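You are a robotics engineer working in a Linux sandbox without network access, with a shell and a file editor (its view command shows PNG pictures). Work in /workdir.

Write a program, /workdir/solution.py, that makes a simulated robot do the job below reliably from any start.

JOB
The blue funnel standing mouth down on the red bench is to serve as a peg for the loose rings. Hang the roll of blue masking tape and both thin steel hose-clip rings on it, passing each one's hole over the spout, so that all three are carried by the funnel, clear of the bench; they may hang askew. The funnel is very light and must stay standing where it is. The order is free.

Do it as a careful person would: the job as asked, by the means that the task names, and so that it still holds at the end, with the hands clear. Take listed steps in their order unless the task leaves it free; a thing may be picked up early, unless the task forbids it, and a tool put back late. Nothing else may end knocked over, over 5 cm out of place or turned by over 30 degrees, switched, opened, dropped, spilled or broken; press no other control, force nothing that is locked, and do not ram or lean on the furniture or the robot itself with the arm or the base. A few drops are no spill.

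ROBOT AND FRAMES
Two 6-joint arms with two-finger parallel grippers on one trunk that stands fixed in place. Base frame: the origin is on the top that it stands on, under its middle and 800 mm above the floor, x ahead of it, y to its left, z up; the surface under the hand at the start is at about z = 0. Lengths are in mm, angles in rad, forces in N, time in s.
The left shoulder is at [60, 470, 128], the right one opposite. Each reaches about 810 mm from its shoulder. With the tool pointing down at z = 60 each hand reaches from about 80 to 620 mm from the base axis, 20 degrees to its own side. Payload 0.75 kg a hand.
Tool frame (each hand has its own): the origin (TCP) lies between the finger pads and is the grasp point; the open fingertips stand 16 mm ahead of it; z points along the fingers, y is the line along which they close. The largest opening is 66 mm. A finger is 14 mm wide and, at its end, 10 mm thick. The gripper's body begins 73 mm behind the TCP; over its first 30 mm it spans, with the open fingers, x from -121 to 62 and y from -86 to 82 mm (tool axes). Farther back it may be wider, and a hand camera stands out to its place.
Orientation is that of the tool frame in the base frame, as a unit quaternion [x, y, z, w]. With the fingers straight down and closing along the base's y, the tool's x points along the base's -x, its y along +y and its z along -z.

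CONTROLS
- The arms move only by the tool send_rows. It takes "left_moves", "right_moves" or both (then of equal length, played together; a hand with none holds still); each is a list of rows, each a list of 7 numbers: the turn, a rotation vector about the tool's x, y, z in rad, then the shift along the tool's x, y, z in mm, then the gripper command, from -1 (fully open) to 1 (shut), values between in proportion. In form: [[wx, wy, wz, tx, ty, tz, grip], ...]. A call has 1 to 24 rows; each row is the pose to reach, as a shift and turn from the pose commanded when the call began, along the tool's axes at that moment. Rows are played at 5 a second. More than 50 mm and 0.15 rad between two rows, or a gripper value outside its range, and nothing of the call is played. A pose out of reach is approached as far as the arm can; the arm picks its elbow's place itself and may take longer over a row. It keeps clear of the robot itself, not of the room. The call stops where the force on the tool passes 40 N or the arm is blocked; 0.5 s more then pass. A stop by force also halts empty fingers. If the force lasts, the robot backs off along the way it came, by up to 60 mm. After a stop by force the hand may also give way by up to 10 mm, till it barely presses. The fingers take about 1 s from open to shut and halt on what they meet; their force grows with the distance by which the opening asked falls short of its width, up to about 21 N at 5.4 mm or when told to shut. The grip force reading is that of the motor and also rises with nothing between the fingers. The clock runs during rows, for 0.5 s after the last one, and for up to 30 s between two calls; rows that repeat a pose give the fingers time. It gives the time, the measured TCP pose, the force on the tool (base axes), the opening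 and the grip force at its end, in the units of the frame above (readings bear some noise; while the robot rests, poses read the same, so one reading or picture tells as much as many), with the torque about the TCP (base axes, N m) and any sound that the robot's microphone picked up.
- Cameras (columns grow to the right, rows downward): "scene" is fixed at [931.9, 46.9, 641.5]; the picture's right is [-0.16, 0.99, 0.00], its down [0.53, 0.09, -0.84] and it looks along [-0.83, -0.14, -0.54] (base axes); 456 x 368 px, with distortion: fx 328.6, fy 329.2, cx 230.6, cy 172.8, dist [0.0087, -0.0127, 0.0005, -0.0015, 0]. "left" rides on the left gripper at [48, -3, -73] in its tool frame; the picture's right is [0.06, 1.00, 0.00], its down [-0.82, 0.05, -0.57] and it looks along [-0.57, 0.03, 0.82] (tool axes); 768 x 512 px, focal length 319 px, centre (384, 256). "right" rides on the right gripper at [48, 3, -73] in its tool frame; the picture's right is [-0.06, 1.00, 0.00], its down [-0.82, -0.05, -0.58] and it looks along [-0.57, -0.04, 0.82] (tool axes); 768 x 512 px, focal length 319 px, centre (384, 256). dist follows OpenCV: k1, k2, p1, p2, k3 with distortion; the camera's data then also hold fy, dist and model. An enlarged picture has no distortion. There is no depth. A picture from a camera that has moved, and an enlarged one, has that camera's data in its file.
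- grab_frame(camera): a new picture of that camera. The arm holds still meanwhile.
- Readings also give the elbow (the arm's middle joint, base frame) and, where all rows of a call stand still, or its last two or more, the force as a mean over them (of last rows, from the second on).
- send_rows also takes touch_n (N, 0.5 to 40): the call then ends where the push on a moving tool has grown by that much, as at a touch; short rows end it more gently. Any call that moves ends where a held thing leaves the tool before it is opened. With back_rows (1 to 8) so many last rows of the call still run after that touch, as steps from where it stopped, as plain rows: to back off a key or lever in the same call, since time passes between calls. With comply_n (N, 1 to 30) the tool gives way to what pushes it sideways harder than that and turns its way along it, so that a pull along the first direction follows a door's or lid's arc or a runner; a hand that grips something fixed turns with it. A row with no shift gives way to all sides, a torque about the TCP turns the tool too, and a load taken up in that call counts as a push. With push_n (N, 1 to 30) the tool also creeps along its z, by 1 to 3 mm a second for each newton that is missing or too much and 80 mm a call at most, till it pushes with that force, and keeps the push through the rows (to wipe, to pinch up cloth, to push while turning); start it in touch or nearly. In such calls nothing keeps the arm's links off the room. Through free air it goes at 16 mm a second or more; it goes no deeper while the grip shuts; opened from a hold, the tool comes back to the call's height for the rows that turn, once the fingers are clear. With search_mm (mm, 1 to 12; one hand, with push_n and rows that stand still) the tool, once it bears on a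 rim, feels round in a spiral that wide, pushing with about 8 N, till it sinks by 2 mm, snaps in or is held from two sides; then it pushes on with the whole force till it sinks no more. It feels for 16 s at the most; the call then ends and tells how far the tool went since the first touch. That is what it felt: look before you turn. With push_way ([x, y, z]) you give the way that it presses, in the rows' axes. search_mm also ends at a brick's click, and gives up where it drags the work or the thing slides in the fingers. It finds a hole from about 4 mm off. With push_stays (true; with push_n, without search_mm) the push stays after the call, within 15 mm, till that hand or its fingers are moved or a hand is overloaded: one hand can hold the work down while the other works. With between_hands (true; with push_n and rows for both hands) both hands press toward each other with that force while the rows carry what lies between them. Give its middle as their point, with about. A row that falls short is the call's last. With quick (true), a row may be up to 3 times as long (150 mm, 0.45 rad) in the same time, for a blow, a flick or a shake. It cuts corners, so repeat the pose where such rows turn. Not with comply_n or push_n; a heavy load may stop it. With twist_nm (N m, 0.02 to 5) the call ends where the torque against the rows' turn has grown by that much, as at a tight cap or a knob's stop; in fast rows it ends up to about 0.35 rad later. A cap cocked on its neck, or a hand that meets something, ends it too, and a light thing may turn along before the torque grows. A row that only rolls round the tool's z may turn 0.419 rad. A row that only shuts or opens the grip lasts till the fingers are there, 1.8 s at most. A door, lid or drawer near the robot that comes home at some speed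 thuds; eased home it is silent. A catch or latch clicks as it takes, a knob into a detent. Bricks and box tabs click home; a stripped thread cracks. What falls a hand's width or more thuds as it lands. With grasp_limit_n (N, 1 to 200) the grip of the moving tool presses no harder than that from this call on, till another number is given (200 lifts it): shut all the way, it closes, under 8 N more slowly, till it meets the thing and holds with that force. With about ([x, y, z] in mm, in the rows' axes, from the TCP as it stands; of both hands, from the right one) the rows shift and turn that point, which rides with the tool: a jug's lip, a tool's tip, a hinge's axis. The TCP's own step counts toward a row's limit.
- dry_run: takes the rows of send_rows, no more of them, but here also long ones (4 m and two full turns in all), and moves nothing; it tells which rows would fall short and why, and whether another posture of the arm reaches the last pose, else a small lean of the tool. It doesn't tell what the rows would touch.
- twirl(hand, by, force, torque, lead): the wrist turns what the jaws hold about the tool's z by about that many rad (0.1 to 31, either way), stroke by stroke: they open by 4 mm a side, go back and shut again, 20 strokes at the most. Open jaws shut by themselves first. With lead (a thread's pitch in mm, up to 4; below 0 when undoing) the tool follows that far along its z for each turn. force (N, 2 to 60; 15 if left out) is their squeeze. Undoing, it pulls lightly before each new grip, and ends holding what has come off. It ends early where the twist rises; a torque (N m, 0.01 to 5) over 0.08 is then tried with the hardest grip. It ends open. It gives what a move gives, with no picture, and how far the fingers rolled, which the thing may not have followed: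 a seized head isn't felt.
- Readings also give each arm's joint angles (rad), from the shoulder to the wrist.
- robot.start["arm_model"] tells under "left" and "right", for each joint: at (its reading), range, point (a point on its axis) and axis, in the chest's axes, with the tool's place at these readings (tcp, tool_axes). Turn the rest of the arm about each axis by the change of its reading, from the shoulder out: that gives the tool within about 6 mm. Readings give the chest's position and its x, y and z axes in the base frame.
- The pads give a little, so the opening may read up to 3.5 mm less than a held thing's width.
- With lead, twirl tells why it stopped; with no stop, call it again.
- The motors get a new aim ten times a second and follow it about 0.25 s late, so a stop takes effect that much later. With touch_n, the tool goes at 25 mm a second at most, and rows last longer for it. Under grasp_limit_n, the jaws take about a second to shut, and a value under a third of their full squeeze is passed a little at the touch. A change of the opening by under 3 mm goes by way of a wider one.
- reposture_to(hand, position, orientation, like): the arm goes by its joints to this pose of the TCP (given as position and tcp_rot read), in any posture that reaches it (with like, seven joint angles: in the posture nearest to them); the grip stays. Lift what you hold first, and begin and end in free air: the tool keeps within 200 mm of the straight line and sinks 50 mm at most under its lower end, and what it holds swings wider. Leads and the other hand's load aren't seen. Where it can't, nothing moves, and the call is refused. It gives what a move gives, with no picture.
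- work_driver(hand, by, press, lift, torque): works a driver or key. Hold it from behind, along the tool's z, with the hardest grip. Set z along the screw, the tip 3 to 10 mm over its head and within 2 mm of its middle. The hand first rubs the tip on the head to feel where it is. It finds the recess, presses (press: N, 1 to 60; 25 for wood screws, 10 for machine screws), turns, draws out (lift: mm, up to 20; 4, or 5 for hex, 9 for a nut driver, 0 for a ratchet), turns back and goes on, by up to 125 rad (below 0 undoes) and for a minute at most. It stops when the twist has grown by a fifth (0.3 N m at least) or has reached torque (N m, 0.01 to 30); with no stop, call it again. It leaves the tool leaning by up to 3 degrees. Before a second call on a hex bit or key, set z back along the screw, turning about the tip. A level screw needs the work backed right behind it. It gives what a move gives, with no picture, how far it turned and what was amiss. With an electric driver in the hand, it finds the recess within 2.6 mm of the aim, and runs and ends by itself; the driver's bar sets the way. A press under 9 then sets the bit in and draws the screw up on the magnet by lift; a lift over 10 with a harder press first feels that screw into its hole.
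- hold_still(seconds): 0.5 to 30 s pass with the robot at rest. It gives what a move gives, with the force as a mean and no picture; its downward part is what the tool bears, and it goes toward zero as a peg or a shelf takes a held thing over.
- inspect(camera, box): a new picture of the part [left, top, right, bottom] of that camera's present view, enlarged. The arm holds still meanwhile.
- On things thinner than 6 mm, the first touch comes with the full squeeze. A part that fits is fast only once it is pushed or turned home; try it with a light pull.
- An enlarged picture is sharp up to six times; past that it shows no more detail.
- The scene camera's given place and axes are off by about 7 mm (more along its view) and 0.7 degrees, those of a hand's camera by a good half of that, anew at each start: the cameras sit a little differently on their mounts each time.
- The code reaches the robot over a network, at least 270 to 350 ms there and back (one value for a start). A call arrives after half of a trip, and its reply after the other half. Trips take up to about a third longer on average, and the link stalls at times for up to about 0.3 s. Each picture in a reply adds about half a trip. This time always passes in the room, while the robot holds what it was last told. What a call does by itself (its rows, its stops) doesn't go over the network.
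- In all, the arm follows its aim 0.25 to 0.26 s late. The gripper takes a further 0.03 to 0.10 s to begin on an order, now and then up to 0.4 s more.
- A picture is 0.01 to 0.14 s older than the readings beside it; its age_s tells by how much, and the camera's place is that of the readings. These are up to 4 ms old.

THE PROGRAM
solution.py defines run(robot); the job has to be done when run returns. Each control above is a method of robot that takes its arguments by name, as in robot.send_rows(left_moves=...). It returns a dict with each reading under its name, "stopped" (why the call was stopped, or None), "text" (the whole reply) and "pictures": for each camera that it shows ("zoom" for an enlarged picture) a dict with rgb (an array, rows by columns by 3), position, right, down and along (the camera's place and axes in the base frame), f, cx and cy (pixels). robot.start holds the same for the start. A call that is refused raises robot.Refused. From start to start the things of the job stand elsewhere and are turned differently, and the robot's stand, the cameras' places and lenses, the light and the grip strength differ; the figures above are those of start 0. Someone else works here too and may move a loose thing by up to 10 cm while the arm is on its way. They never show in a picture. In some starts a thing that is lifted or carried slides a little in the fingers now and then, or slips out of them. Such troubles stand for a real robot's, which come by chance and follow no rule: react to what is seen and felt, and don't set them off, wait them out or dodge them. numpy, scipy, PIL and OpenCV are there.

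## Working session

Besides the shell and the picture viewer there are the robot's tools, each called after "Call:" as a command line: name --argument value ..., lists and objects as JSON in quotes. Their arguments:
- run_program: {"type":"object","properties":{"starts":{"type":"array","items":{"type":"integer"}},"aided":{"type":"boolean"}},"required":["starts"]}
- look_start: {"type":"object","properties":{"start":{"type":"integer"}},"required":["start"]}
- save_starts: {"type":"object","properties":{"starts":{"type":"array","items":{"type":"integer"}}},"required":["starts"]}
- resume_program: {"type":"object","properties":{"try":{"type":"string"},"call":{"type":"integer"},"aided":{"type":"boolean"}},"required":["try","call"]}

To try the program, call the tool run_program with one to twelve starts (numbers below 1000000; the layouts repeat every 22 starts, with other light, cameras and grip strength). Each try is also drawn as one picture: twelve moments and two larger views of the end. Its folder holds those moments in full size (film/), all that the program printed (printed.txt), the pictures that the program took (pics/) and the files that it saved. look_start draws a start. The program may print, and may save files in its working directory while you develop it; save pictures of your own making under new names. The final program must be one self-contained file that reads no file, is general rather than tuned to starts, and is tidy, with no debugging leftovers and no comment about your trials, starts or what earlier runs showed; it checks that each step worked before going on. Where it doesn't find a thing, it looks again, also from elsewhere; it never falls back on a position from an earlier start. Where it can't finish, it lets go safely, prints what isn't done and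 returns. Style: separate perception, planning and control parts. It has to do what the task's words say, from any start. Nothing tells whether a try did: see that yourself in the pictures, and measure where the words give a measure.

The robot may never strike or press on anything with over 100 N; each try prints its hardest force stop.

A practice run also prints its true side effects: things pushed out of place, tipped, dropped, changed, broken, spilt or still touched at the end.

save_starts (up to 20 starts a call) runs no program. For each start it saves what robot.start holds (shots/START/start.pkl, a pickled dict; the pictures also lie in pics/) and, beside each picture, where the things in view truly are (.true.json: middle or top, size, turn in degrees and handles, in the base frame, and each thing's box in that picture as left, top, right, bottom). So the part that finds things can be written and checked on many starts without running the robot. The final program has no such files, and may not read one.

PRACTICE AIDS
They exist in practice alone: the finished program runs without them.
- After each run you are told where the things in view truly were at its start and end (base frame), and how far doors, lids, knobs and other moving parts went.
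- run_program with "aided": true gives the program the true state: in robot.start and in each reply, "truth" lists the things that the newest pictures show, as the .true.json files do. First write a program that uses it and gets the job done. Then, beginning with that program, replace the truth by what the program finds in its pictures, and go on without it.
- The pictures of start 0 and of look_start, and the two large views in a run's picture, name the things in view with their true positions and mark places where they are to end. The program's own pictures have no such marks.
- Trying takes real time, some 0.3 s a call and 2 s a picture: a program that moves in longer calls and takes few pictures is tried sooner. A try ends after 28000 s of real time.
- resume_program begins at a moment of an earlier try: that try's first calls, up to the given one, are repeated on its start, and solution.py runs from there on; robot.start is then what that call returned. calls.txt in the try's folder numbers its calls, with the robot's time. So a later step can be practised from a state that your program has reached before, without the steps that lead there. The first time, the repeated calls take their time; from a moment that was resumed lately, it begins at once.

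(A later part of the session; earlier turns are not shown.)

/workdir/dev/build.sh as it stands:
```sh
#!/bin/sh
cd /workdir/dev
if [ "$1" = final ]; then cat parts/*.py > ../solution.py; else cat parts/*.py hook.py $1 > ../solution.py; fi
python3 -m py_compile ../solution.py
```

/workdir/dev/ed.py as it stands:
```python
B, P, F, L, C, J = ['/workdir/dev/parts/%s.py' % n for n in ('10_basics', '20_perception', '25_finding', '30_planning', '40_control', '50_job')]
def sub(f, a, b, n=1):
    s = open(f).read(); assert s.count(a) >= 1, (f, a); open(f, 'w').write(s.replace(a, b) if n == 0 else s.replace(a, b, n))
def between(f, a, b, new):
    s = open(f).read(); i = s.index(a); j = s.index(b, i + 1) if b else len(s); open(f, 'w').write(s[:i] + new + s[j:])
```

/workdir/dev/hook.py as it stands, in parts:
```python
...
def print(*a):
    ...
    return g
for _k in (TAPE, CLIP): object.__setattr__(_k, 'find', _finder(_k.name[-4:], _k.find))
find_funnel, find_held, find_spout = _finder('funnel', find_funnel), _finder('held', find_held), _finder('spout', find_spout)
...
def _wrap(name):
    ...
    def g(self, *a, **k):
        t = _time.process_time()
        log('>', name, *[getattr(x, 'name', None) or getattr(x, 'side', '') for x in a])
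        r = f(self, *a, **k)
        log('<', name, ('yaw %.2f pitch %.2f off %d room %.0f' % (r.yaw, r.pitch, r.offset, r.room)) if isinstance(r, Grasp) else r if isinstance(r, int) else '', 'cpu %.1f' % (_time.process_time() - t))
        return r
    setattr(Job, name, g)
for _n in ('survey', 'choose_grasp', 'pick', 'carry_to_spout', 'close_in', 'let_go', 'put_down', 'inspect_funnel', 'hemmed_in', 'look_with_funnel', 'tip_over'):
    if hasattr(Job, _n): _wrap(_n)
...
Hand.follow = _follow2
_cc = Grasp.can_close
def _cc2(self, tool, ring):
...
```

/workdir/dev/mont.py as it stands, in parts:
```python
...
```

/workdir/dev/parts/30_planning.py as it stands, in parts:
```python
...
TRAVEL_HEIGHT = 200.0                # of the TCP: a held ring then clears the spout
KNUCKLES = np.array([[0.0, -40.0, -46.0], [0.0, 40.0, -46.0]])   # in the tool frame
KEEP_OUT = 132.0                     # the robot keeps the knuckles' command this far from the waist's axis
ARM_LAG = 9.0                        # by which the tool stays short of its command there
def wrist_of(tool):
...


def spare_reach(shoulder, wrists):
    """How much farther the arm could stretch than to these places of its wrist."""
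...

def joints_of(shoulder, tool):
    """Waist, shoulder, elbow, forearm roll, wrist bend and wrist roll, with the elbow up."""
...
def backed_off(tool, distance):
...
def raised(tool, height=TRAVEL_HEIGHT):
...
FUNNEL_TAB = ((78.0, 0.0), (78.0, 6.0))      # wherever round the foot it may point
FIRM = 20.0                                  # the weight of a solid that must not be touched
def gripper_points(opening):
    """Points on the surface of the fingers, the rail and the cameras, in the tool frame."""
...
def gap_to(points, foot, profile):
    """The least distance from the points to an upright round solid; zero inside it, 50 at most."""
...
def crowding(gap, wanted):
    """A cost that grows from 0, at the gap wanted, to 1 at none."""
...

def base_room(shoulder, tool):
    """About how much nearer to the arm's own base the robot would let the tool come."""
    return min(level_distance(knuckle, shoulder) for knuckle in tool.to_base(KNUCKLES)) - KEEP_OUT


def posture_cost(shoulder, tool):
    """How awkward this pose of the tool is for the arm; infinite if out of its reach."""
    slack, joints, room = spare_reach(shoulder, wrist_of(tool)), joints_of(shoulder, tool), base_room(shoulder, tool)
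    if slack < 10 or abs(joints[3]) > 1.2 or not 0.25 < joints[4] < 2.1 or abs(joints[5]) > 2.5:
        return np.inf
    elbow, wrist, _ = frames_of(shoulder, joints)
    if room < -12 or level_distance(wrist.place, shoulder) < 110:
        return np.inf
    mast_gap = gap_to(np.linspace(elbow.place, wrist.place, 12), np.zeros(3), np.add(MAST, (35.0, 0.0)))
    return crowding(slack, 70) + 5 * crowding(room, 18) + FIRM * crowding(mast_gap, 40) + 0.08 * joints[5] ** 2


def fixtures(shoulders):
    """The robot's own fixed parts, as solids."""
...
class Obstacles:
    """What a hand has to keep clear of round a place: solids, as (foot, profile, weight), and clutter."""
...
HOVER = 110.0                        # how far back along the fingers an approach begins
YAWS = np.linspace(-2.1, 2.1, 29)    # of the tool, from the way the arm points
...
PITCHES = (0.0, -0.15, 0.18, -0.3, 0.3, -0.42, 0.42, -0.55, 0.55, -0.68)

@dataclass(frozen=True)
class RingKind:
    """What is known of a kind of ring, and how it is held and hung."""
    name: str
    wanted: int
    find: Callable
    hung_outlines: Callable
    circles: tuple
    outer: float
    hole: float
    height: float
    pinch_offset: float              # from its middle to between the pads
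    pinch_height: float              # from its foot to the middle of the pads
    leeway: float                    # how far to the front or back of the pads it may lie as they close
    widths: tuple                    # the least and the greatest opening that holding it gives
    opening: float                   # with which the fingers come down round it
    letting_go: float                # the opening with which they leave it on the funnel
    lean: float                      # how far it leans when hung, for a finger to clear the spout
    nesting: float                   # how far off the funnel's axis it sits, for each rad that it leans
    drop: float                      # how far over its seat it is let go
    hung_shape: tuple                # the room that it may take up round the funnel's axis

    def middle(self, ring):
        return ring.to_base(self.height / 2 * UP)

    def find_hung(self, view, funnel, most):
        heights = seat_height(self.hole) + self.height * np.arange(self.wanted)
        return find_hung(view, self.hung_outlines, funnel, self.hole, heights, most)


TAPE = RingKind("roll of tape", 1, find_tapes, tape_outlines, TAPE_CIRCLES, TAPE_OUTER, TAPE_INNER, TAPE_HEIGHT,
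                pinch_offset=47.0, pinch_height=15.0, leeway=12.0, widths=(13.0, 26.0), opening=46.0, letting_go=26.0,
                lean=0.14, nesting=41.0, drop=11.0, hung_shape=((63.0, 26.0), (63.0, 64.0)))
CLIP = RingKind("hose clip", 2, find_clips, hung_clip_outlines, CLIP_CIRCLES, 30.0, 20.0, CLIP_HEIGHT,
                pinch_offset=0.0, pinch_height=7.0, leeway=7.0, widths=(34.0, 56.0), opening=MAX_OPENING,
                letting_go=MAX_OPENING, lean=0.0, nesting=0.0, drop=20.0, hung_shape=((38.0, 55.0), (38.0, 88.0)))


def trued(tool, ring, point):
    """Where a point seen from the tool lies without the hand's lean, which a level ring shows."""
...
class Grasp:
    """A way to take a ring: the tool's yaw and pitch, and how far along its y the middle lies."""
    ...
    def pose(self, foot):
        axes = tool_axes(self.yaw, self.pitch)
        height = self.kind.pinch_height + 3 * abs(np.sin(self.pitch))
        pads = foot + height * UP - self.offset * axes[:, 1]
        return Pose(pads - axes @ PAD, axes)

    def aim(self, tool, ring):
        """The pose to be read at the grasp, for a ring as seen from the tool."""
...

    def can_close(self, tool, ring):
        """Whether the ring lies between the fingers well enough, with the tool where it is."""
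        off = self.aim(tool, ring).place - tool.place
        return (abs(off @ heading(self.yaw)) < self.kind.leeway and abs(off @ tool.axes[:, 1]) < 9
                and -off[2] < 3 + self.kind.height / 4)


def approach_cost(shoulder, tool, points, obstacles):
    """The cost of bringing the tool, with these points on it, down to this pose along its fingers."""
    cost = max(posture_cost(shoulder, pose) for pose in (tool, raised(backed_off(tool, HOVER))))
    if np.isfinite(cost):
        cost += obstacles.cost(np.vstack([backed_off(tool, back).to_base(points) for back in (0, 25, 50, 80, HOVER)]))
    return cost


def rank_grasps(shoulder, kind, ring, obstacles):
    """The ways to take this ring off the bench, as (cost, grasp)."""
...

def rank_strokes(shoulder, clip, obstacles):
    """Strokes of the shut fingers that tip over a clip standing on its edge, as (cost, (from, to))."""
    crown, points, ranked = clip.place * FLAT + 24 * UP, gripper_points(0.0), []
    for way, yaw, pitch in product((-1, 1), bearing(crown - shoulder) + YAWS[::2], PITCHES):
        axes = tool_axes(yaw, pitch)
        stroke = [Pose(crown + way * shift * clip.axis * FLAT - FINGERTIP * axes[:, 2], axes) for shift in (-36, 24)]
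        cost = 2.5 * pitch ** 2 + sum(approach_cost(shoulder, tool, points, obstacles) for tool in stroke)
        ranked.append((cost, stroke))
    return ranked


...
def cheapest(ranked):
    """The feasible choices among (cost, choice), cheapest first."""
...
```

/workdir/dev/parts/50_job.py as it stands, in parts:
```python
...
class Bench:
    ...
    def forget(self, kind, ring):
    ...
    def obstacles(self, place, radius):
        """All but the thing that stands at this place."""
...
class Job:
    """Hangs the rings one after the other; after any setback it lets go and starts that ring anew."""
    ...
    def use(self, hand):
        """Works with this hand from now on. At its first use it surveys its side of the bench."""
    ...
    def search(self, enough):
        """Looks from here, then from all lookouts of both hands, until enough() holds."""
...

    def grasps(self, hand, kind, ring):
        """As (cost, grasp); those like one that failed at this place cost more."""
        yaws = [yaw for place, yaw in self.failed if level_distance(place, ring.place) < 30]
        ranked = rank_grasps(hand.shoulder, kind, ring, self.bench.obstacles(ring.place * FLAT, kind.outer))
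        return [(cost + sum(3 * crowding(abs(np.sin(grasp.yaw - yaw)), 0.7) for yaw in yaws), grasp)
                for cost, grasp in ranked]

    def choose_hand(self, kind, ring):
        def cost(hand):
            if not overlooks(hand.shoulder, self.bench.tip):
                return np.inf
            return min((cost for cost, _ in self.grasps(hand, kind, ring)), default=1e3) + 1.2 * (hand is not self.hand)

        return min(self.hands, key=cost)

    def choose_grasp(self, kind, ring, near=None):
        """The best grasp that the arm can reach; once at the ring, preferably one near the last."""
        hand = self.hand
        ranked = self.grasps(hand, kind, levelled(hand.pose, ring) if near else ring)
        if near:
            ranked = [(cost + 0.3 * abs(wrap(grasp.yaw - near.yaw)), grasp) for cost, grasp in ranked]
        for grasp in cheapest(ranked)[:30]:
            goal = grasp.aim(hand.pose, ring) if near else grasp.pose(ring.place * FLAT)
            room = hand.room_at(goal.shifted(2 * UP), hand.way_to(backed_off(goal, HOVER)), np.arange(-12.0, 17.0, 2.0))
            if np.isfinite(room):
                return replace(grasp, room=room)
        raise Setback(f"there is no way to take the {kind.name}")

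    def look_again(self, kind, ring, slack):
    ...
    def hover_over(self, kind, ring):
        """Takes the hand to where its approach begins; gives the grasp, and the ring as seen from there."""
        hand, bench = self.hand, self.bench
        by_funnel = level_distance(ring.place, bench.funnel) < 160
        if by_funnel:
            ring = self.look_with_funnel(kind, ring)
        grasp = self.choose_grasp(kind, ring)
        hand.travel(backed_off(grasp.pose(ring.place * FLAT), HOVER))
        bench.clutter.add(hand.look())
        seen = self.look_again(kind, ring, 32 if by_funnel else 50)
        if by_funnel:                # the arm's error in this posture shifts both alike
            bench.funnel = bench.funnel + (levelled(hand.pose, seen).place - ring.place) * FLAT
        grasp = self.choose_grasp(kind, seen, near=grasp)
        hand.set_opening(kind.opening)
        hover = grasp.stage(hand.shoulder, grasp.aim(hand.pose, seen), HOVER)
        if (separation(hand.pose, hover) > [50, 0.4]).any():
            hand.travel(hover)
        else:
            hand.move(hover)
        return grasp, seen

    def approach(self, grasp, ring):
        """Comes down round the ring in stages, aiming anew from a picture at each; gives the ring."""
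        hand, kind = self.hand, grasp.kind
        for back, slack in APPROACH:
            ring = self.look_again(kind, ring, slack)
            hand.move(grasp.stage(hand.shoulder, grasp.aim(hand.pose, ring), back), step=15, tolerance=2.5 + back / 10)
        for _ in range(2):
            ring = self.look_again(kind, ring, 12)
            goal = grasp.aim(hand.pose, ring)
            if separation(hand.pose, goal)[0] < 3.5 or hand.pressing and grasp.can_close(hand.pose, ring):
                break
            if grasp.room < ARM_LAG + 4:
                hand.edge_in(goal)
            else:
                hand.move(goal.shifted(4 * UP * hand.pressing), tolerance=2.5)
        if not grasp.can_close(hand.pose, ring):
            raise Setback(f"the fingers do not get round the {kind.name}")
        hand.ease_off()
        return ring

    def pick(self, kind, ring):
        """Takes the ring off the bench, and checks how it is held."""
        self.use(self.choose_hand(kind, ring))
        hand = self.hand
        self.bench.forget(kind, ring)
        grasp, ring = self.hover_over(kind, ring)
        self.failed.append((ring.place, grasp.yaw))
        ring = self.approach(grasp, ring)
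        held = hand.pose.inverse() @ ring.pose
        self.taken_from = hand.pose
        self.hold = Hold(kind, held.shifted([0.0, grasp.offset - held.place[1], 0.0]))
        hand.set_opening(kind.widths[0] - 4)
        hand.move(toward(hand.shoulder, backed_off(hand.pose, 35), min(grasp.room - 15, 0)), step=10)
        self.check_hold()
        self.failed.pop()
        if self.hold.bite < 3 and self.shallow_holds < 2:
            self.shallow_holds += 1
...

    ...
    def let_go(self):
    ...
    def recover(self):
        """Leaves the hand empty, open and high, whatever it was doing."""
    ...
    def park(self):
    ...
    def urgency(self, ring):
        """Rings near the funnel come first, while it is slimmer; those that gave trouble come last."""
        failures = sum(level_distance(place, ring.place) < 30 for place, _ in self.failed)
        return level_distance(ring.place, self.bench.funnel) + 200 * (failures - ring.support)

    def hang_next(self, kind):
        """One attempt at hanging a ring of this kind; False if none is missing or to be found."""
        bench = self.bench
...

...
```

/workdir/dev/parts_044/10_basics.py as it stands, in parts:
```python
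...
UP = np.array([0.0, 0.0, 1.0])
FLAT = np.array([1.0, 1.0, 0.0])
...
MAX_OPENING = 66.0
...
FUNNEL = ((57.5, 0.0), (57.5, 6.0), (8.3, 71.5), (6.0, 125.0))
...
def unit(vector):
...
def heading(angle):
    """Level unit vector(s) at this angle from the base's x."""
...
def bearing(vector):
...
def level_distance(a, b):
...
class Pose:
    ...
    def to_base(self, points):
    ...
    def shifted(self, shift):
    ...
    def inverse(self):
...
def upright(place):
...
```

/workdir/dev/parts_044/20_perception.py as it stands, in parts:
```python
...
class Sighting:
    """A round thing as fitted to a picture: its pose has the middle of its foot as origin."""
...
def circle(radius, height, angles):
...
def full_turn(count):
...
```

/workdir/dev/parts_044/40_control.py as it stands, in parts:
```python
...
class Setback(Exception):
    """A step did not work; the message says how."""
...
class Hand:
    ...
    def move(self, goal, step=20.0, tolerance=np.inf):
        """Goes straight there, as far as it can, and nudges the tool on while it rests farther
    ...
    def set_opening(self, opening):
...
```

Call:
run_program --starts '[3]' --aided true

```text
start 3: the program ran to its end; ended at 67 s after 174 calls; force stops 0; side effects: none; picture: runs/046_start3/film.png
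truly, at the start (base frame, mm): masking tape middle [246.0, 480.0, 13.0], turned -179.0 degrees; funnel middle [136.0, 241.0, 63.0], turned 178.0 degrees; hose clip middle [-4.0, 174.0, 6.0], turned -87.0 degrees; hose clip middle [89.0, 345.0, 6.0], turned -16.0 degrees; pink shop rag middle [404.0, -405.0, 14.0]; wire brush middle [305.0, -515.0, 20.0], turned -86.0 degrees; parts scale tare button middle [489.0, -555.0, 19.0], slid to -0.0 (shut 0.0, open 2.0); grease brush middle [410.0, -610.0, 5.0], turned -82.0 degrees; parts scale middle [575.0, -500.0, 9.0], turned -90.0 degrees; vernier gauge middle [207.0, -501.0, 3.0], turned -87.0 degrees; vernier slider middle [213.0, -455.0, 4.0], slid to 30.0 (shut 0.0, open 150.0); measuring jug middle [605.0, -325.0, 73.0], turned -20.0 degrees; C-clamp screw middle [278.0, -277.0, 13.0], turned to 0.0 degrees (shut 0.0, open 16920.0); tin of brake grease middle [515.0, -230.0, 15.0], turned -80.0 degrees; black worn brake pad middle [195.0, -280.0, 5.0], turned -97.0 degrees; old rusty brake caliper left sleeve middle [293.0, 118.0, 35.0], slid to 0.0 (shut 0.0, open 58.0)
truly, at the end (base frame, mm): masking tape middle [246.0, 480.0, 13.0], turned -179.0 degrees; funnel middle [136.0, 241.0, 63.0], turned 178.0 degrees; hose clip middle [-4.0, 174.0, 6.0], turned -87.0 degrees; hose clip middle [89.0, 345.0, 6.0], turned -16.0 degrees; pink shop rag middle [404.0, -405.0, 14.0]; wire brush middle [305.0, -515.0, 20.0], turned -86.0 degrees; parts scale tare button middle [489.0, -555.0, 19.0], slid to -0.0 (shut 0.0, open 2.0); grease brush middle [410.0, -610.0, 5.0], turned -82.0 degrees; parts scale middle [575.0, -500.0, 9.0], turned -90.0 degrees; vernier gauge middle [207.0, -501.0, 3.0], turned -87.0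 degrees; vernier slider middle [213.0, -455.0, 4.0], slid to 30.0 (shut 0.0, open 150.0); measuring jug middle [605.0, -325.0, 73.0], turned -20.0 degrees; old rusty brake caliper left sleeve middle [293.0, 118.0, 35.0], slid to 0.0 (shut 0.0, open 58.0); C-clamp screw middle [278.0, -277.0, 13.0], turned to 0.0 degrees (shut 0.0, open 16920.0); old rusty brake caliper piston middle [273.0, 66.0, 37.0], slid to 8.4 (shut 0.0, open 16.0); old rusty brake caliper middle [274.0, 66.0, 36.0], turned -83.0 degrees
truly, parts that move: parts scale tare button slides from 0 (shut) to 2 (open) mm: -0 at the start, -0 to -0 on the way, -0 at the end; vernier slider slides from 0 (shut) to 150 (open) mm: 30 at the start, 30 to 30 on the way, 30 at the end; C-clamp screw turns from 0 (shut) to 16920 (open) degrees: 0 at the start, 0 to 0 on the way, 0 at the end; old rusty brake caliper left sleeve slides from 0 (shut) to 58 (open) mm: 0 at the start, 0 to 0 on the way, 0 at the end; old rusty brake caliper piston slides from 0 (shut) to 16 (open) mm: 8.4 at the start, 8.4 to 8.4 on the way, 8.4 at the end
```

```bash
cd /workdir; grep GUARD runs/046*/log.txt; grep " dry " runs/046*/log.txt | sed 's/.*(row [0-9]*: //' | cut -c1-40 | sort | uniq -c | sort -rn | head
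```

```text
GUARD base 66 0.0 [166. 166. 160. 148. 130. 148. 166. 160. 172.]
GUARD base 66 -0.3 [ nan 160. 148. 130. 112. 130. 154. 160. 172.]
GUARD base 66 -0.55 [ nan 154. 136. 112. 100. 112. 142. 154.  nan]
GUARD base 66 -0.8 [ nan 148. 130. 100.  88. 106. 130. 154.  nan]
GUARD mast 66 0.8 -0.55 [ nan  nan  nan 110.  65.]
GUARD mast 66 0.8 -0.3 [115.  nan  nan 110.  75.]
GUARD mast 66 0.8 0.0 [100.  nan 100. 110.  95.]
GUARD mast 66 0.8 0.3 [ 80.  85.  85. 110. 120.]
GUARD mast 66 0.8 0.55 [ 65.  40.  70. 110.  nan]
GUARD mast 66 -0.8 -0.55 [nan nan nan nan nan]
GUARD mast 66 -0.8 -0.3 [nan nan nan nan nan]
GUARD mast 66 -0.8 0.0 [nan nan nan nan nan]
GUARD mast 66 -0.8 0.3 [ nan 105. 115. 120.  nan]
GUARD mast 66 -0.8 0.55 [ nan 105.  nan  nan  nan]
GUARD base 0 0.0 [166. 160. 148. 136. 130. 136. 136. 160. 172.]
GUARD base 0 -0.3 [ nan 154. 130. 118. 112. 118. 130. 154. 172.]
GUARD base 0 -0.55 [ nan 154. 118. 106. 100. 106. 118. 154.  nan]
GUARD base 0 -0.8 [ nan 142. 106.  94.  88. 100. 112. 142.  nan]
GUARD mast 0 0.8 -0.55 [nan nan nan 80. 60.]
GUARD mast 0 0.8 -0.3 [115.  nan  nan 100.  70.]
GUARD mast 0 0.8 0.0 [ 85.  nan  85. 105.  80.]
GUARD mast 0 0.8 0.3 [ 70.  85.  75. 105. 120.]
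GUARD mast 0 0.8 0.55 [60. 50. 65. 90. nan]
GUARD mast 0 -0.8 -0.55 [nan nan nan nan nan]
GUARD mast 0 -0.8 -0.3 [nan nan nan nan nan]
GUARD mast 0 -0.8 0.0 [nan nan nan nan nan]
GUARD mast 0 -0.8 0.3 [ nan 105. 115. 120.  nan]
GUARD mast 0 -0.8 0.55 [nan 80. nan nan nan]
     65 the arm would meet the robot's body; sho
     24 the arm would meet the rob
     13 the arm would meet the robot's body; s
     11 the arm would meet the robot's bod
      8 the arm would meet the robot's b
      8 the arm would meet the robot'
      6 the arm would meet t
      5 joint 5 at its end (1 is at the shoulder
      2 the arm would meet the 
      2 the arm is stretched; short by 8.0 mm an
```

```bash
cd /workdir/dev; cat > /tmp/e.py <<'E'
from ed import *
sub(L,'''KNUCKLES = np.array([[0.0, -40.0, -46.0], [0.0, 40.0, -46.0]])   # in the tool frame
''','')
between(L,'def base_room(','def posture_cost(','''def base_room(shoulder, tool, opening):
    """About how much nearer to the arm's own base the robot would let the tool come."""
    knuckles = [[0.0, side * np.interp(opening, (0, MAX_OPENING), (15, 40)), -46.0] for side in (-1, 1)]
    return min(level_distance(knuckle, shoulder) for knuckle in tool.to_base(knuckles)) - KEEP_OUT


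''')
sub(L,'def posture_cost(shoulder, tool):','def posture_cost(shoulder, tool, opening=MAX_OPENING):')
sub(L,'''    slack, joints, room = spare_reach(shoulder, wrist_of(tool)), joints_of(shoulder, tool), base_room(shoulder, tool)
''','''    slack = spare_reach(shoulder, wrist_of(tool))
    joints, room = joints_of(shoulder, tool), base_room(shoulder, tool, opening)
''')
sub(L,'def approach_cost(shoulder, tool, points, obstacles):','def approach_cost(shoulder, tool, points, obstacles, opening=MAX_OPENING):')
sub(L,'cost = max(posture_cost(shoulder, pose) for pose in (tool, raised(backed_off(tool, HOVER))))','cost = max(posture_cost(shoulder, pose, opening) for pose in (tool, raised(backed_off(tool, HOVER))))')
sub(L,'''hung_shape=((38.0, 55.0), (38.0, 88.0)))
''','''hung_shape=((38.0, 55.0), (38.0, 88.0)))
HOOKED_CLIP = replace(CLIP, opening=0.0, pinch_height=8.0)   # with the shut fingers in its hole
HOOK_REACH, HOOK_PULL = 10.0, 60.0   # how far off its middle they go in, and how far they draw it
''')
sub(L,'''    offset: float
    room: float''','''    offset: float
    pull: np.ndarray = None          # for a hook: the way that it draws the ring
    room: float''')
sub(L,'''        pads = foot + height * UP - self.offset * axes[:, 1]
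''','''        pads = foot + height * UP + (-self.offset * axes[:, 1] if self.pull is None else HOOK_REACH * self.pull)
''')
between(L,'    def can_close(','def approach_cost(','''    def is_reached(self, tool, ring):
        """Whether the fingers are placed well enough at the ring, with the tool where it is."""
        off = self.aim(tool, ring).place - tool.place
        return (abs(off @ heading(self.yaw)) < self.kind.leeway and abs(off @ tool.axes[:, 1]) < 9
                and max(-off[2], off @ tool.axes[:, 2]) < 2.5 + self.kind.height / 4)


''')
sub(L,'''def rank_strokes(''','''def rank_hooks(shoulder, kind, ring, obstacles):
    """The ways to draw this ring to a place where it is easier to take, as (cost, grasp)."""
    foot, points, ranked = ring.place * FLAT, gripper_points(kind.opening), []
    rim = circle(kind.outer, kind.height, full_turn(12))[0]
    for pull in heading(full_turn(10)):
        end = foot + HOOK_PULL * pull
        there = obstacles.cost(np.vstack([rim + end, rim + (foot + 2 * end) / 3]))
        if np.isfinite(there):
            there += min(cost for cost, _ in rank_grasps(shoulder, CLIP, Sighting(upright(end), 1.0), obstacles))
        for yaw, pitch in product(bearing(foot - shoulder) + YAWS, PITCHES if np.isfinite(there) else ()):
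            hook = Grasp(kind, yaw, pitch, 0.0, pull)
            cost = sum(approach_cost(shoulder, hook.pose(at), points, obstacles, kind.opening) for at in (foot, end))
            ranked.append((cost + there + 2.5 * pitch ** 2, hook))
    return ranked


def rank_strokes(''')
sub(J,'can_close','is_reached',0)
sub(J,'''the fingers do not get round the {kind.name}''','''the fingers do not get to the {kind.name}''')
between(J,'    def grasps(self','    def choose_hand(','''    def failures(self, ring):
        """The yaws of the attempts that have failed where this ring lies."""
        return [yaw for place, yaw in self.failed if level_distance(place, ring.place) < 30]

    def grasps(self, hand, kind, ring):
        """As (cost, grasp); those like one that failed at this place cost more."""
        rank = rank_hooks if kind is HOOKED_CLIP else rank_grasps
        ranked = rank(hand.shoulder, kind, ring, self.bench.obstacles(ring.place * FLAT, kind.outer))
        yaws = [yaw for yaw in self.failures(ring) if yaw is not None]
        return [(cost + sum(3 * crowding(abs(np.sin(grasp.yaw - yaw)), 0.7) for yaw in yaws), grasp)
                for cost, grasp in ranked]

''')
sub(J,'''        raise Setback(f"there is no way to take the {kind.name}")''','''        self.failed.append((ring.place, None))
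        raise Setback(f"there is no way to take the {kind.name}")''')
sub(J,'cheapest(ranked)[:30]','cheapest(ranked)[:60]')
sub(J,'''        grasp = self.choose_grasp(kind, ring)
        hand.travel''','''        hand.set_opening(kind.opening)
        grasp = self.choose_grasp(kind, ring)
        hand.travel''')
sub(J,'''near=grasp)
        hand.set_opening(kind.opening)
''','''near=grasp)
''')
between(J,'    def pick(self','        held = hand.pose.inverse()','''    def reach_for(self, kind, ring):
        """Brings the better hand's fingers to their place at the ring; gives the grasp and the ring."""
        self.use(self.choose_hand(kind, ring))
        grasp, ring = self.hover_over(kind, ring)
        self.failed.append((ring.place, grasp.yaw))
        return grasp, self.approach(grasp, ring)

    def draw_out(self, clip):
        """Draws a clip into the open, with the shut fingers in its hole; gives it as it then lies."""
        hook, clip = self.reach_for(HOOKED_CLIP, clip)
        start, pull = self.hand.pose, HOOK_PULL * hook.pull
        self.hand.move(start.shifted(pull - 2 * UP), step=6)
        self.let_go()
        return self.look_again(CLIP, Sighting(clip.pose.shifted(pull), clip.support), 40)

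    def pick(self, kind, ring):
        """Takes the ring off the bench, and checks how it is held. After each two failures at
        one place, a clip is first drawn away from there."""
        self.bench.forget(kind, ring)
        if kind is CLIP and len(self.failures(ring)) % 3 == 2:
            ring = self.draw_out(ring)
        grasp, ring = self.reach_for(kind, ring)
        hand = self.hand
''')
between(J,'        failures = sum(level_distance(place, ring.place) < 30','    def hang_next(','''        return level_distance(ring.place, self.bench.funnel) + 200 * (len(self.failures(ring)) - ring.support)

''')
H='/workdir/dev/hook.py'
sub(H,'can_close','is_reached',0)
sub(H,'for _k in (TAPE, CLIP):','for _k in (TAPE, CLIP, HOOKED_CLIP):')
sub(H,"'tip_over'):","'tip_over', 'draw_out'):")
sub(H,"('yaw %.2f pitch %.2f off %d room %.0f' % (r.yaw, r.pitch, r.offset, r.room))","('yaw %.2f pitch %.2f off %d room %.0f %s' % (r.yaw, r.pitch, r.offset, r.room, '' if r.pull is None else r.pull))")
E
PYTHONPATH=. python3 /tmp/e.py; awk 'length>120' parts/*.py
cat > t48.py <<'E'
from common import *
SH=np.array([60,470,128.])
class NoClutter:
    def gaps(s,p,r): return lambda pts: np.full(len(pts),100.)
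for fun,p in (([146,241],[92,373]),([146,241],[81,361]),([168,317],[115,390]),([220,51],[45,55]),([220,51],[60,10])):
    f=np.r_[fun,0.]; ring=Sighting(upright(np.r_[p,0.]),1.0)
    ob=Obstacles(fixtures([SH,SH*[1,-1,1]])+[(f,FUNNEL,FIRM),(f,FUNNEL_TAB,1.0)],NoClutter(),ring.place,30)
    t=time.process_time()
    print(fun,p)
    for c,g in sorted(rank_grasps(SH,CLIP,ring,ob),key=lambda x:x[0])[:2]: print('   grasp %.1f yaw %.2f pitch %.2f room %.0f'%(c,g.yaw,g.pitch,base_room(SH,g.pose(ring.place),66)))
    for c,g in sorted(rank_hooks(SH,HOOKED_CLIP,ring,ob),key=lambda x:x[0])[:3]: print('   hook %.1f yaw %.2f pitch %.2f room %.0f'%(c,g.yaw,g.pitch,base_room(SH,g.pose(ring.place),0)),g.pull)
    print('   cpu %.1f'%(time.process_time()-t))
E
python3 t48.py
```

```text
[146, 241] [92, 373]
   grasp 20.9 yaw -1.55 pitch -0.42 room -9
   grasp inf yaw -3.35 pitch 0.00 room -63
   hook 13.1 yaw -1.55 pitch -0.42 room -3 [-0.81 -0.59  0.  ]
   hook 13.5 yaw -1.70 pitch -0.42 room -6 [-0.81 -0.59  0.  ]
   hook 15.0 yaw -1.55 pitch -0.30 room -9 [-0.81 -0.59  0.  ]
   cpu 9.6
[146, 241] [81, 361]
   grasp 4.8 yaw -1.53 pitch -0.42 room 5
   grasp 6.6 yaw -1.53 pitch -0.30 room -1
   hook 5.1 yaw -1.53 pitch -0.42 room 9 [-0.81 -0.59  0.  ]
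   hook 5.5 yaw -1.53 pitch -0.30 room 3 [-0.81 -0.59  0.  ]
   hook 5.7 yaw -2.13 pitch -0.68 room 8 [-0.81 -0.59  0.  ]
   cpu 10.0
[168, 317] [115, 390]
   grasp inf yaw -3.07 pitch 0.00 room -68
   grasp inf yaw -3.07 pitch -0.15 room -74
   hook inf yaw -3.07 pitch 0.00 room -49 [-0.81 -0.59  0.  ]
   hook inf yaw -3.07 pitch -0.15 room -52 [-0.81 -0.59  0.  ]
   hook inf yaw -3.07 pitch 0.18 room -44 [-0.81 -0.59  0.  ]
   cpu 2.2
[220, 51] [45, 55]
   grasp 9.4 yaw 0.49 pitch -0.30 room 239
   grasp 9.7 yaw 0.49 pitch -0.42 room 236
   hook 1.2 yaw 0.49 pitch -0.30 room 251 [0.31 0.95 0.  ]
   hook 1.2 yaw 0.49 pitch -0.42 room 248 [0.31 0.95 0.  ]
   hook 1.4 yaw 0.34 pitch -0.30 room 253 [0.31 0.95 0.  ]
   cpu 20.5
[220, 51] [60, 10]
   grasp 15.4 yaw -0.07 pitch -0.30 room 290
   grasp 25.8 yaw -0.07 pitch -0.42 room 291
   hook 16.9 yaw -0.07 pitch -0.30 room 321 [ 0.81 -0.59  0.  ]
   hook 21.0 yaw -2.17 pitch 0.55 room 303 [ 0.81 -0.59  0.  ]
   hook 22.1 yaw -1.72 pitch 0.55 room 293 [0.81 0.59 0.  ]
   cpu 16.5
```

```bash
cd /workdir/dev; cat > /tmp/e.py <<'E'
from ed import *
sub(L,'''    pull: np.ndarray = None          # for a hook: the way that it draws the ring
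''','')
sub(L,'''        pads = foot + height * UP + (-self.offset * axes[:, 1] if self.pull is None else HOOK_REACH * self.pull)
''','''        pads = foot + height * UP - self.offset * axes[:, 1]
''')
sub(L,'''HOOK_REACH, HOOK_PULL = 10.0, 60.0   # how far off its middle they go in, and how far they draw it
''','')
sub(L,'''def approach_cost(''','''@dataclass(frozen=True)
class Hook(Grasp):
    """A way to draw a ring along the bench, with the shut fingers in its hole."""
    entry: np.ndarray = None         # from its middle to where they go in
    pull: np.ndarray = None          # their move from there

    def pose(self, foot):
        return super().pose(foot + self.entry)


def approach_cost(''')
between(L,'def rank_hooks(','def rank_strokes(','''def rank_hooks(shoulder, kind, ring, obstacles):
    """The ways to draw this ring to a place where it is easier to take, as (cost, hook)."""
    foot, points, ranked = ring.place * FLAT, gripper_points(kind.opening), []
    nearest = min(obstacles.solids, key=lambda solid: gap_to(foot[None], *solid[:2]))[0]
    entry, rim = 11 * unit(foot - nearest), circle(kind.outer, kind.height, full_turn(12))[0]
    for pull in 60 * heading(full_turn(10)):
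        end = foot + entry + 0.8 * pull
        there = obstacles.cost(np.vstack([rim + end, rim + end - pull / 4]))
        if np.isfinite(there):
            there += min(cost for cost, _ in rank_grasps(shoulder, CLIP, Sighting(upright(end), 1.0), obstacles))
        for yaw, pitch in product(bearing(foot - shoulder) + YAWS, PITCHES if np.isfinite(there) else ()):
            hook = Hook(kind, yaw, pitch, 0.0, entry=entry, pull=pull)
            cost = sum(weight * approach_cost(shoulder, hook.pose(place), points, obstacles, kind.opening)
                       for weight, place in ((1.0, foot), (0.5, foot + pull)))
            ranked.append((cost + 0.5 * there + 2.5 * pitch ** 2, hook))
    return ranked


''')
between(J,'        start, pull = self.hand.pose','    def pick(','''        self.hand.move(self.hand.pose.shifted(hook.pull - 2 * UP), step=6)
        self.let_go()
        return self.look_again(CLIP, Sighting(clip.pose.shifted(hook.pull), clip.support), 45)

''')
H='/workdir/dev/hook.py'
sub(H,"'' if r.pull is None else r.pull","getattr(r, 'pull', '')")
E
PYTHONPATH=. python3 /tmp/e.py; awk 'length>120' parts/*.py; python3 t48.py
cat > x_hook.py <<'E'

def _exp(robot):
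    job = Job(robot); bench = job.bench
    job.use(job.hand)
    job.search(lambda: len(bench.loose[CLIP]) >= 2 and bench.funnel is not None)
    fixed = [np.zeros(3), job.hands[0].shoulder]
    ring = min(bench.loose[CLIP], key=lambda r: min(level_distance(r.place, fixed[0]) + 30, level_distance(r.place, fixed[1])))
    try:
        ring = job.draw_out(ring)
        print('drawn to', ring.place)
    except Setback as e:
        print('setback', e); job.recover()
    job.park()
_run = _exp
E
./build.sh x_hook.py
```

```text
[146, 241] [92, 373]
   grasp 20.9 yaw -1.55 pitch -0.42 room -9
   grasp inf yaw -3.35 pitch 0.00 room -63
   hook 11.3 yaw -1.70 pitch -0.30 room -6 [-48.54 -35.27   0.  ]
   hook 12.0 yaw -1.70 pitch -0.42 room -0 [-48.54 -35.27   0.  ]
   hook 14.1 yaw -2.30 pitch -0.68 room -6 [-48.54 -35.27   0.  ]
   cpu 14.1
[146, 241] [81, 361]
   grasp 4.8 yaw -1.53 pitch -0.42 room 5
   grasp 6.6 yaw -1.53 pitch -0.30 room -1
   hook 3.4 yaw -1.53 pitch -0.30 room 8 [-48.54 -35.27   0.  ]
   hook 3.8 yaw -2.28 pitch -0.68 room 7 [-48.54 -35.27   0.  ]
   hook 4.6 yaw -1.53 pitch -0.30 room 8 [-60.   0.   0.]
   cpu 12.0
[168, 317] [115, 390]
   grasp inf yaw -3.07 pitch 0.00 room -68
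   grasp inf yaw -3.07 pitch -0.15 room -74
   cpu 0.6
[220, 51] [45, 55]
   grasp 9.4 yaw 0.49 pitch -0.30 room 239
   grasp 9.7 yaw 0.49 pitch -0.42 room 236
   hook 0.7 yaw 0.49 pitch -0.30 room 252 [18.54 57.06  0.  ]
   hook 0.8 yaw 0.49 pitch -0.30 room 252 [-18.54  57.06   0.  ]
   hook 0.8 yaw 0.34 pitch -0.30 room 254 [18.54 57.06  0.  ]
   cpu 25.8
[220, 51] [60, 10]
   grasp 15.4 yaw -0.07 pitch -0.30 room 290
   grasp 25.8 yaw -0.07 pitch -0.42 room 291
   hook 11.4 yaw -0.37 pitch -0.30 room 320 [48.54 35.27  0.  ]
   hook 11.9 yaw -0.07 pitch -0.30 room 314 [ 48.54 -35.27   0.  ]
   hook 12.0 yaw -2.02 pitch 0.55 room 295 [18.54 57.06  0.  ]
   cpu 21.8
```

Call:
run_program --starts '[10,21,16]' --aided true

```text
start 10: the program ran to its end; ended at 121 s after 40 calls; force stops 0; side effects: none; picture: runs/047_start10/film.png
truly, at the start (base frame, mm): masking tape middle [272.0, 426.0, 13.0], turned -164.0 degrees; funnel middle [235.0, 245.0, 63.0], turned 20.0 degrees; hose clip middle [20.0, 204.0, 6.0], turned 17.0 degrees; hose clip middle [154.0, 447.0, 6.0], turned -87.0 degrees; pink shop rag middle [404.0, -405.0, 14.0]; wire brush middle [305.0, -515.0, 20.0], turned -86.0 degrees; parts scale tare button middle [489.0, -555.0, 19.0], slid to -0.0 (shut 0.0, open 2.0); grease brush middle [410.0, -610.0, 5.0], turned -82.0 degrees; parts scale middle [575.0, -500.0, 9.0], turned -90.0 degrees; vernier gauge middle [207.0, -501.0, 3.0], turned -87.0 degrees; vernier slider middle [213.0, -455.0, 4.0], slid to 30.0 (shut 0.0, open 150.0); measuring jug middle [605.0, -325.0, 73.0], turned -20.0 degrees; C-clamp screw middle [278.0, -277.0, 13.0], turned to 0.0 degrees (shut 0.0, open 16920.0); tin of brake grease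 middle [515.0, -230.0, 15.0], turned -80.0 degrees; black worn brake pad middle [195.0, -280.0, 5.0], turned -97.0 degrees; old rusty brake caliper left sleeve middle [293.0, 118.0, 35.0], slid to 0.0 (shut 0.0, open 58.0)
truly, at the end (base frame, mm): masking tape middle [272.0, 426.0, 13.0], turned -164.0 degrees; funnel middle [235.0, 245.0, 63.0], turned 20.0 degrees; hose clip middle [20.0, 204.0, 6.0], turned 17.0 degrees; hose clip middle [136.0, 393.0, 6.0], turned -92.0 degrees; pink shop rag middle [404.0, -405.0, 14.0]; wire brush middle [305.0, -515.0, 20.0], turned -86.0 degrees; parts scale tare button middle [489.0, -555.0, 19.0], slid to -0.0 (shut 0.0, open 2.0); grease brush middle [410.0, -610.0, 5.0], turned -82.0 degrees; parts scale middle [575.0, -500.0, 9.0], turned -90.0 degrees; vernier gauge middle [207.0, -501.0, 3.0], turned -87.0 degrees; vernier slider middle [213.0, -455.0, 4.0], slid to 30.0 (shut 0.0, open 150.0); measuring jug middle [605.0, -325.0, 73.0], turned -20.0 degrees; C-clamp screw middle [278.0, -277.0, 13.0], turned to 0.0 degrees (shut 0.0, open 16920.0); tin of brake grease middle [515.0, -230.0, 15.0], turned -80.0 degrees; old dirty brake caliper right sleeve middle [285.0, 579.0, 35.0], slid to 0.0 (shut 0.0, open 58.0); black worn brake pad middle [195.0, -280.0, 5.0], turned -97.0 degrees
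truly, parts that move: parts scale tare button slides from 0 (shut) to 2 (open) mm: -0 at the start, -0 to -0 on the way, -0 at the end; vernier slider slides from 0 (shut) to 150 (open) mm: 30 at the start, 30 to 30 on the way, 30 at the end; C-clamp screw turns from 0 (shut) to 16920 (open) degrees: 0 at the start, 0 to 0 on the way, 0 at the end; old rusty brake caliper left sleeve slides from 0 (shut) to 58 (open) mm: 0 at the start, 0 to 0 on the way, 0 at the end; old dirty brake caliper right sleeve slides from 0 (shut) to 58 (open) mm: 0 at the start, 0 to 0 on the way, 0 at the end; old dirty brake caliper bleed screw turns from 0 (shut) to 90 (open) degrees: 0 at the start, 0 to 0 on the way, 0 at the end; old dirty brake caliper piston slides from 0 (shut) to 16 (open) mm: 8.4 at the start, 8.4 to 8.4 on the way, 8.4 at the end; old rusty brake caliper piston slides from 0 (shut) to 16 (open) mm: 8.4 at the start, 8.4 to 8.4 on the way, 8.4 at the end
drawn to [142.5 399.1   3.2]

start 21: the program ran to its end; ended at 130 s after 29 calls; force stops 0; side effects: none; picture: runs/047_start21/film.png
truly, at the start (base frame, mm): masking tape middle [271.0, 427.0, 13.0], turned -164.0 degrees; funnel middle [206.0, 249.0, 63.0], turned 33.0 degrees; hose clip middle [24.0, 163.0, 6.0], turned 140.0 degrees; hose clip middle [60.0, 370.0, 6.0], turned -73.0 degrees; pink shop rag middle [404.0, -405.0, 14.0]; wire brush middle [305.0, -515.0, 20.0], turned -86.0 degrees; parts scale tare button middle [489.0, -555.0, 19.0], slid to -0.0 (shut 0.0, open 2.0); grease brush middle [410.0, -610.0, 5.0], turned -82.0 degrees; parts scale middle [575.0, -500.0, 9.0], turned -90.0 degrees; vernier gauge middle [207.0, -501.0, 3.0], turned -87.0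 degrees; vernier slider middle [213.0, -455.0, 4.0], slid to 30.0 (shut 0.0, open 150.0); measuring jug middle [605.0, -325.0, 73.0], turned -20.0 degrees; C-clamp screw middle [278.0, -277.0, 13.0], turned to 0.0 degrees (shut 0.0, open 16920.0); tin of brake grease middle [515.0, -230.0, 15.0], turned -80.0 degrees; black worn brake pad middle [195.0, -280.0, 5.0], turned -97.0 degrees; C-clamp foot middle [274.0, -171.0, 13.0], slid to 0.0 (shut 0.0, open 118.0)
truly, at the end (base frame, mm): masking tape middle [271.0, 427.0, 13.0], turned -164.0 degrees; funnel middle [206.0, 249.0, 63.0], turned 33.0 degrees; hose clip middle [24.0, 163.0, 6.0], turned 140.0 degrees; hose clip middle [2.0, 382.0, 6.0], turned -85.0 degrees; pink shop rag middle [404.0, -405.0, 14.0]; wire brush middle [305.0, -515.0, 20.0], turned -86.0 degrees; parts scale tare button middle [489.0, -555.0, 19.0], slid to -0.0 (shut 0.0, open 2.0); grease brush middle [410.0, -610.0, 5.0], turned -82.0 degrees; parts scale middle [575.0, -500.0, 9.0], turned -90.0 degrees; vernier gauge middle [207.0, -501.0, 3.0], turned -87.0 degrees; vernier slider middle [213.0, -455.0, 4.0], slid to 30.0 (shut 0.0, open 150.0); measuring jug middle [605.0, -325.0, 73.0], turned -20.0 degrees; C-clamp screw middle [278.0, -277.0, 13.0], turned to 0.0 degrees (shut 0.0, open 16920.0); tin of brake grease middle [515.0, -230.0, 15.0], turned -80.0 degrees; old dirty brake caliper right sleeve middle [285.0, 579.0, 35.0], slid to 0.0 (shut 0.0, open 58.0); black charger clamp middle [497.0, 446.0, 12.0], turned 56.0 degrees
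truly, parts that move: parts scale tare button slides from 0 (shut) to 2 (open) mm: -0 at the start, -0 to -0 on the way, -0 at the end; vernier slider slides from 0 (shut) to 150 (open) mm: 30 at the start, 30 to 30 on the way, 30 at the end; C-clamp screw turns from 0 (shut) to 16920 (open) degrees: 0 at the start, 0 to 0 on the way, 0 at the end; C-clamp foot slides from 0 (shut) to 118 (open) mm: 0 at the start, 0 to 0 on the way, 0 at the end; old dirty brake caliper right sleeve slides from 0 (shut) to 58 (open) mm: 0 at the start, 0 to 0 on the way, 0 at the end; old dirty brake caliper bleed screw turns from 0 (shut) to 90 (open) degrees: 0 at the start, 0 to 0 on the way, 0 at the end; old dirty brake caliper piston slides from 0 (shut) to 16 (open) mm: 8.4 at the start, 8.4 to 8.4 on the way, 8.4 at the end; old rusty brake caliper bleed screw turns from 0 (shut) to 90 (open) degrees: 0 at the start, 0 to 0 on the way, 0 at the end
setback the hose clip is not where it was

start 16: the program ran to its end; ended at 214 s after 59 calls; force stops 0; side effects: none; picture: runs/047_start16/film.png
truly, at the start (base frame, mm): masking tape middle [232.0, 235.0, 13.0], turned -65.0 degrees; funnel middle [210.0, 51.0, 63.0], turned 95.0 degrees; hose clip middle [93.0, 20.0, 6.0], turned -135.0 degrees; hose clip middle [112.0, 271.0, 6.0], turned 89.0 degrees; C-clamp screw middle [278.0, -477.0, 13.0], turned to 0.0 degrees (shut 0.0, open 16920.0); tin of brake grease middle [515.0, -430.0, 15.0], turned -80.0 degrees; pink shop rag middle [404.0, -605.0, 14.0]; caliper guide pin middle [435.0, -329.0, 7.0], turned -99.0 degrees; C-clamp foot middle [274.0, -371.0, 13.0], slid to 0.0 (shut 0.0, open 118.0); measuring jug middle [605.0, -525.0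, 73.0], turned -20.0 degrees; blue C-clamp middle [307.0, -318.0, 13.0], turned -88.0 degrees; black worn brake pad middle [195.0, -480.0, 5.0], turned -97.0 degrees; brake fluid bottle middle [650.0, -385.0, 112.0], turned -82.0 degrees; old dirty brake caliper right sleeve middle [285.0, 379.0, 35.0], slid to 0.0 (shut 0.0, open 58.0); old dirty brake caliper bleed screw middle [333.0, 402.0, 39.0], turned to 0.0 degrees (shut 0.0, open 90.0); old dirty brake caliper piston middle [263.0, 429.0, 37.0], slid to 8.4 (shut 0.0, open 16.0)
truly, at the end (base frame, mm): masking tape middle [232.0, 235.0, 13.0], turned -65.0 degrees; funnel middle [210.0, 51.0, 63.0], turned 95.0 degrees; hose clip middle [91.0, 19.0, 6.0], turned -139.0 degrees; hose clip middle [112.0, 271.0, 6.0], turned 89.0 degrees; old dirty brake caliper bleed screw middle [333.0, 402.0, 39.0], turned to 0.0 degrees (shut 0.0, open 90.0); old dirty brake caliper piston middle [263.0, 429.0, 37.0], slid to 8.4 (shut 0.0, open 16.0); old dirty brake caliper middle [264.0, 429.0, 36.0], turned -94.0 degrees; clean new outer brake pad middle [442.0, 407.0, 41.0], turned -110.0 degrees; C-clamp foot middle [274.0, -371.0, 13.0], slid to 0.0 (shut 0.0, open 118.0); blue C-clamp middle [307.0, -318.0, 13.0], turned -88.0 degrees; C-clamp screw middle [278.0, -477.0, 13.0], turned to 0.0 degrees (shut 0.0, open 16920.0); clean new inner brake pad middle [486.0, 391.0, 41.0], turned -110.0 degrees; caliper guide pin middle [435.0, -329.0, 7.0], turned -99.0 degrees; grey-brown brake caliper middle [504.0, 384.0, 36.0], turned -110.0 degrees; grey-brown brake caliper right sleeve middle [511.0, 329.0, 35.0], slid to 0.0 (shut 0.0, open 58.0); rusty worn brake pad middle [200.0, -305.0, 5.0], turned -82.0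 degrees
truly, parts that move: C-clamp screw turns from 0 (shut) to 16920 (open) degrees: 0 at the start, 0 to 0 on the way, 0 at the end; C-clamp foot slides from 0 (shut) to 118 (open) mm: 0 at the start, 0 to 0 on the way, 0 at the end; old dirty brake caliper right sleeve slides from 0 (shut) to 58 (open) mm: 0 at the start, 0 to 0 on the way, 0 at the end; old dirty brake caliper bleed screw turns from 0 (shut) to 90 (open) degrees: 0 at the start, 0 to 0 on the way, 0 at the end; old dirty brake caliper piston slides from 0 (shut) to 16 (open) mm: 8.4 at the start, 8.4 to 8.4 on the way, 8.4 at the end; old dirty brake caliper left sleeve slides from 0 (shut) to 58 (open) mm: 0 at the start, 0 to 0 on the way, 0 at the end; vernier slider slides from 0 (shut) to 150 (open) mm: 30 at the start, 30 to 30 on the way, 30 at the end; old rusty brake caliper bleed screw turns from 0 (shut) to 90 (open) degrees: 0 at the start, 0 to 0 on the way, 0 at the end
setback the hose clip is not where it was
```

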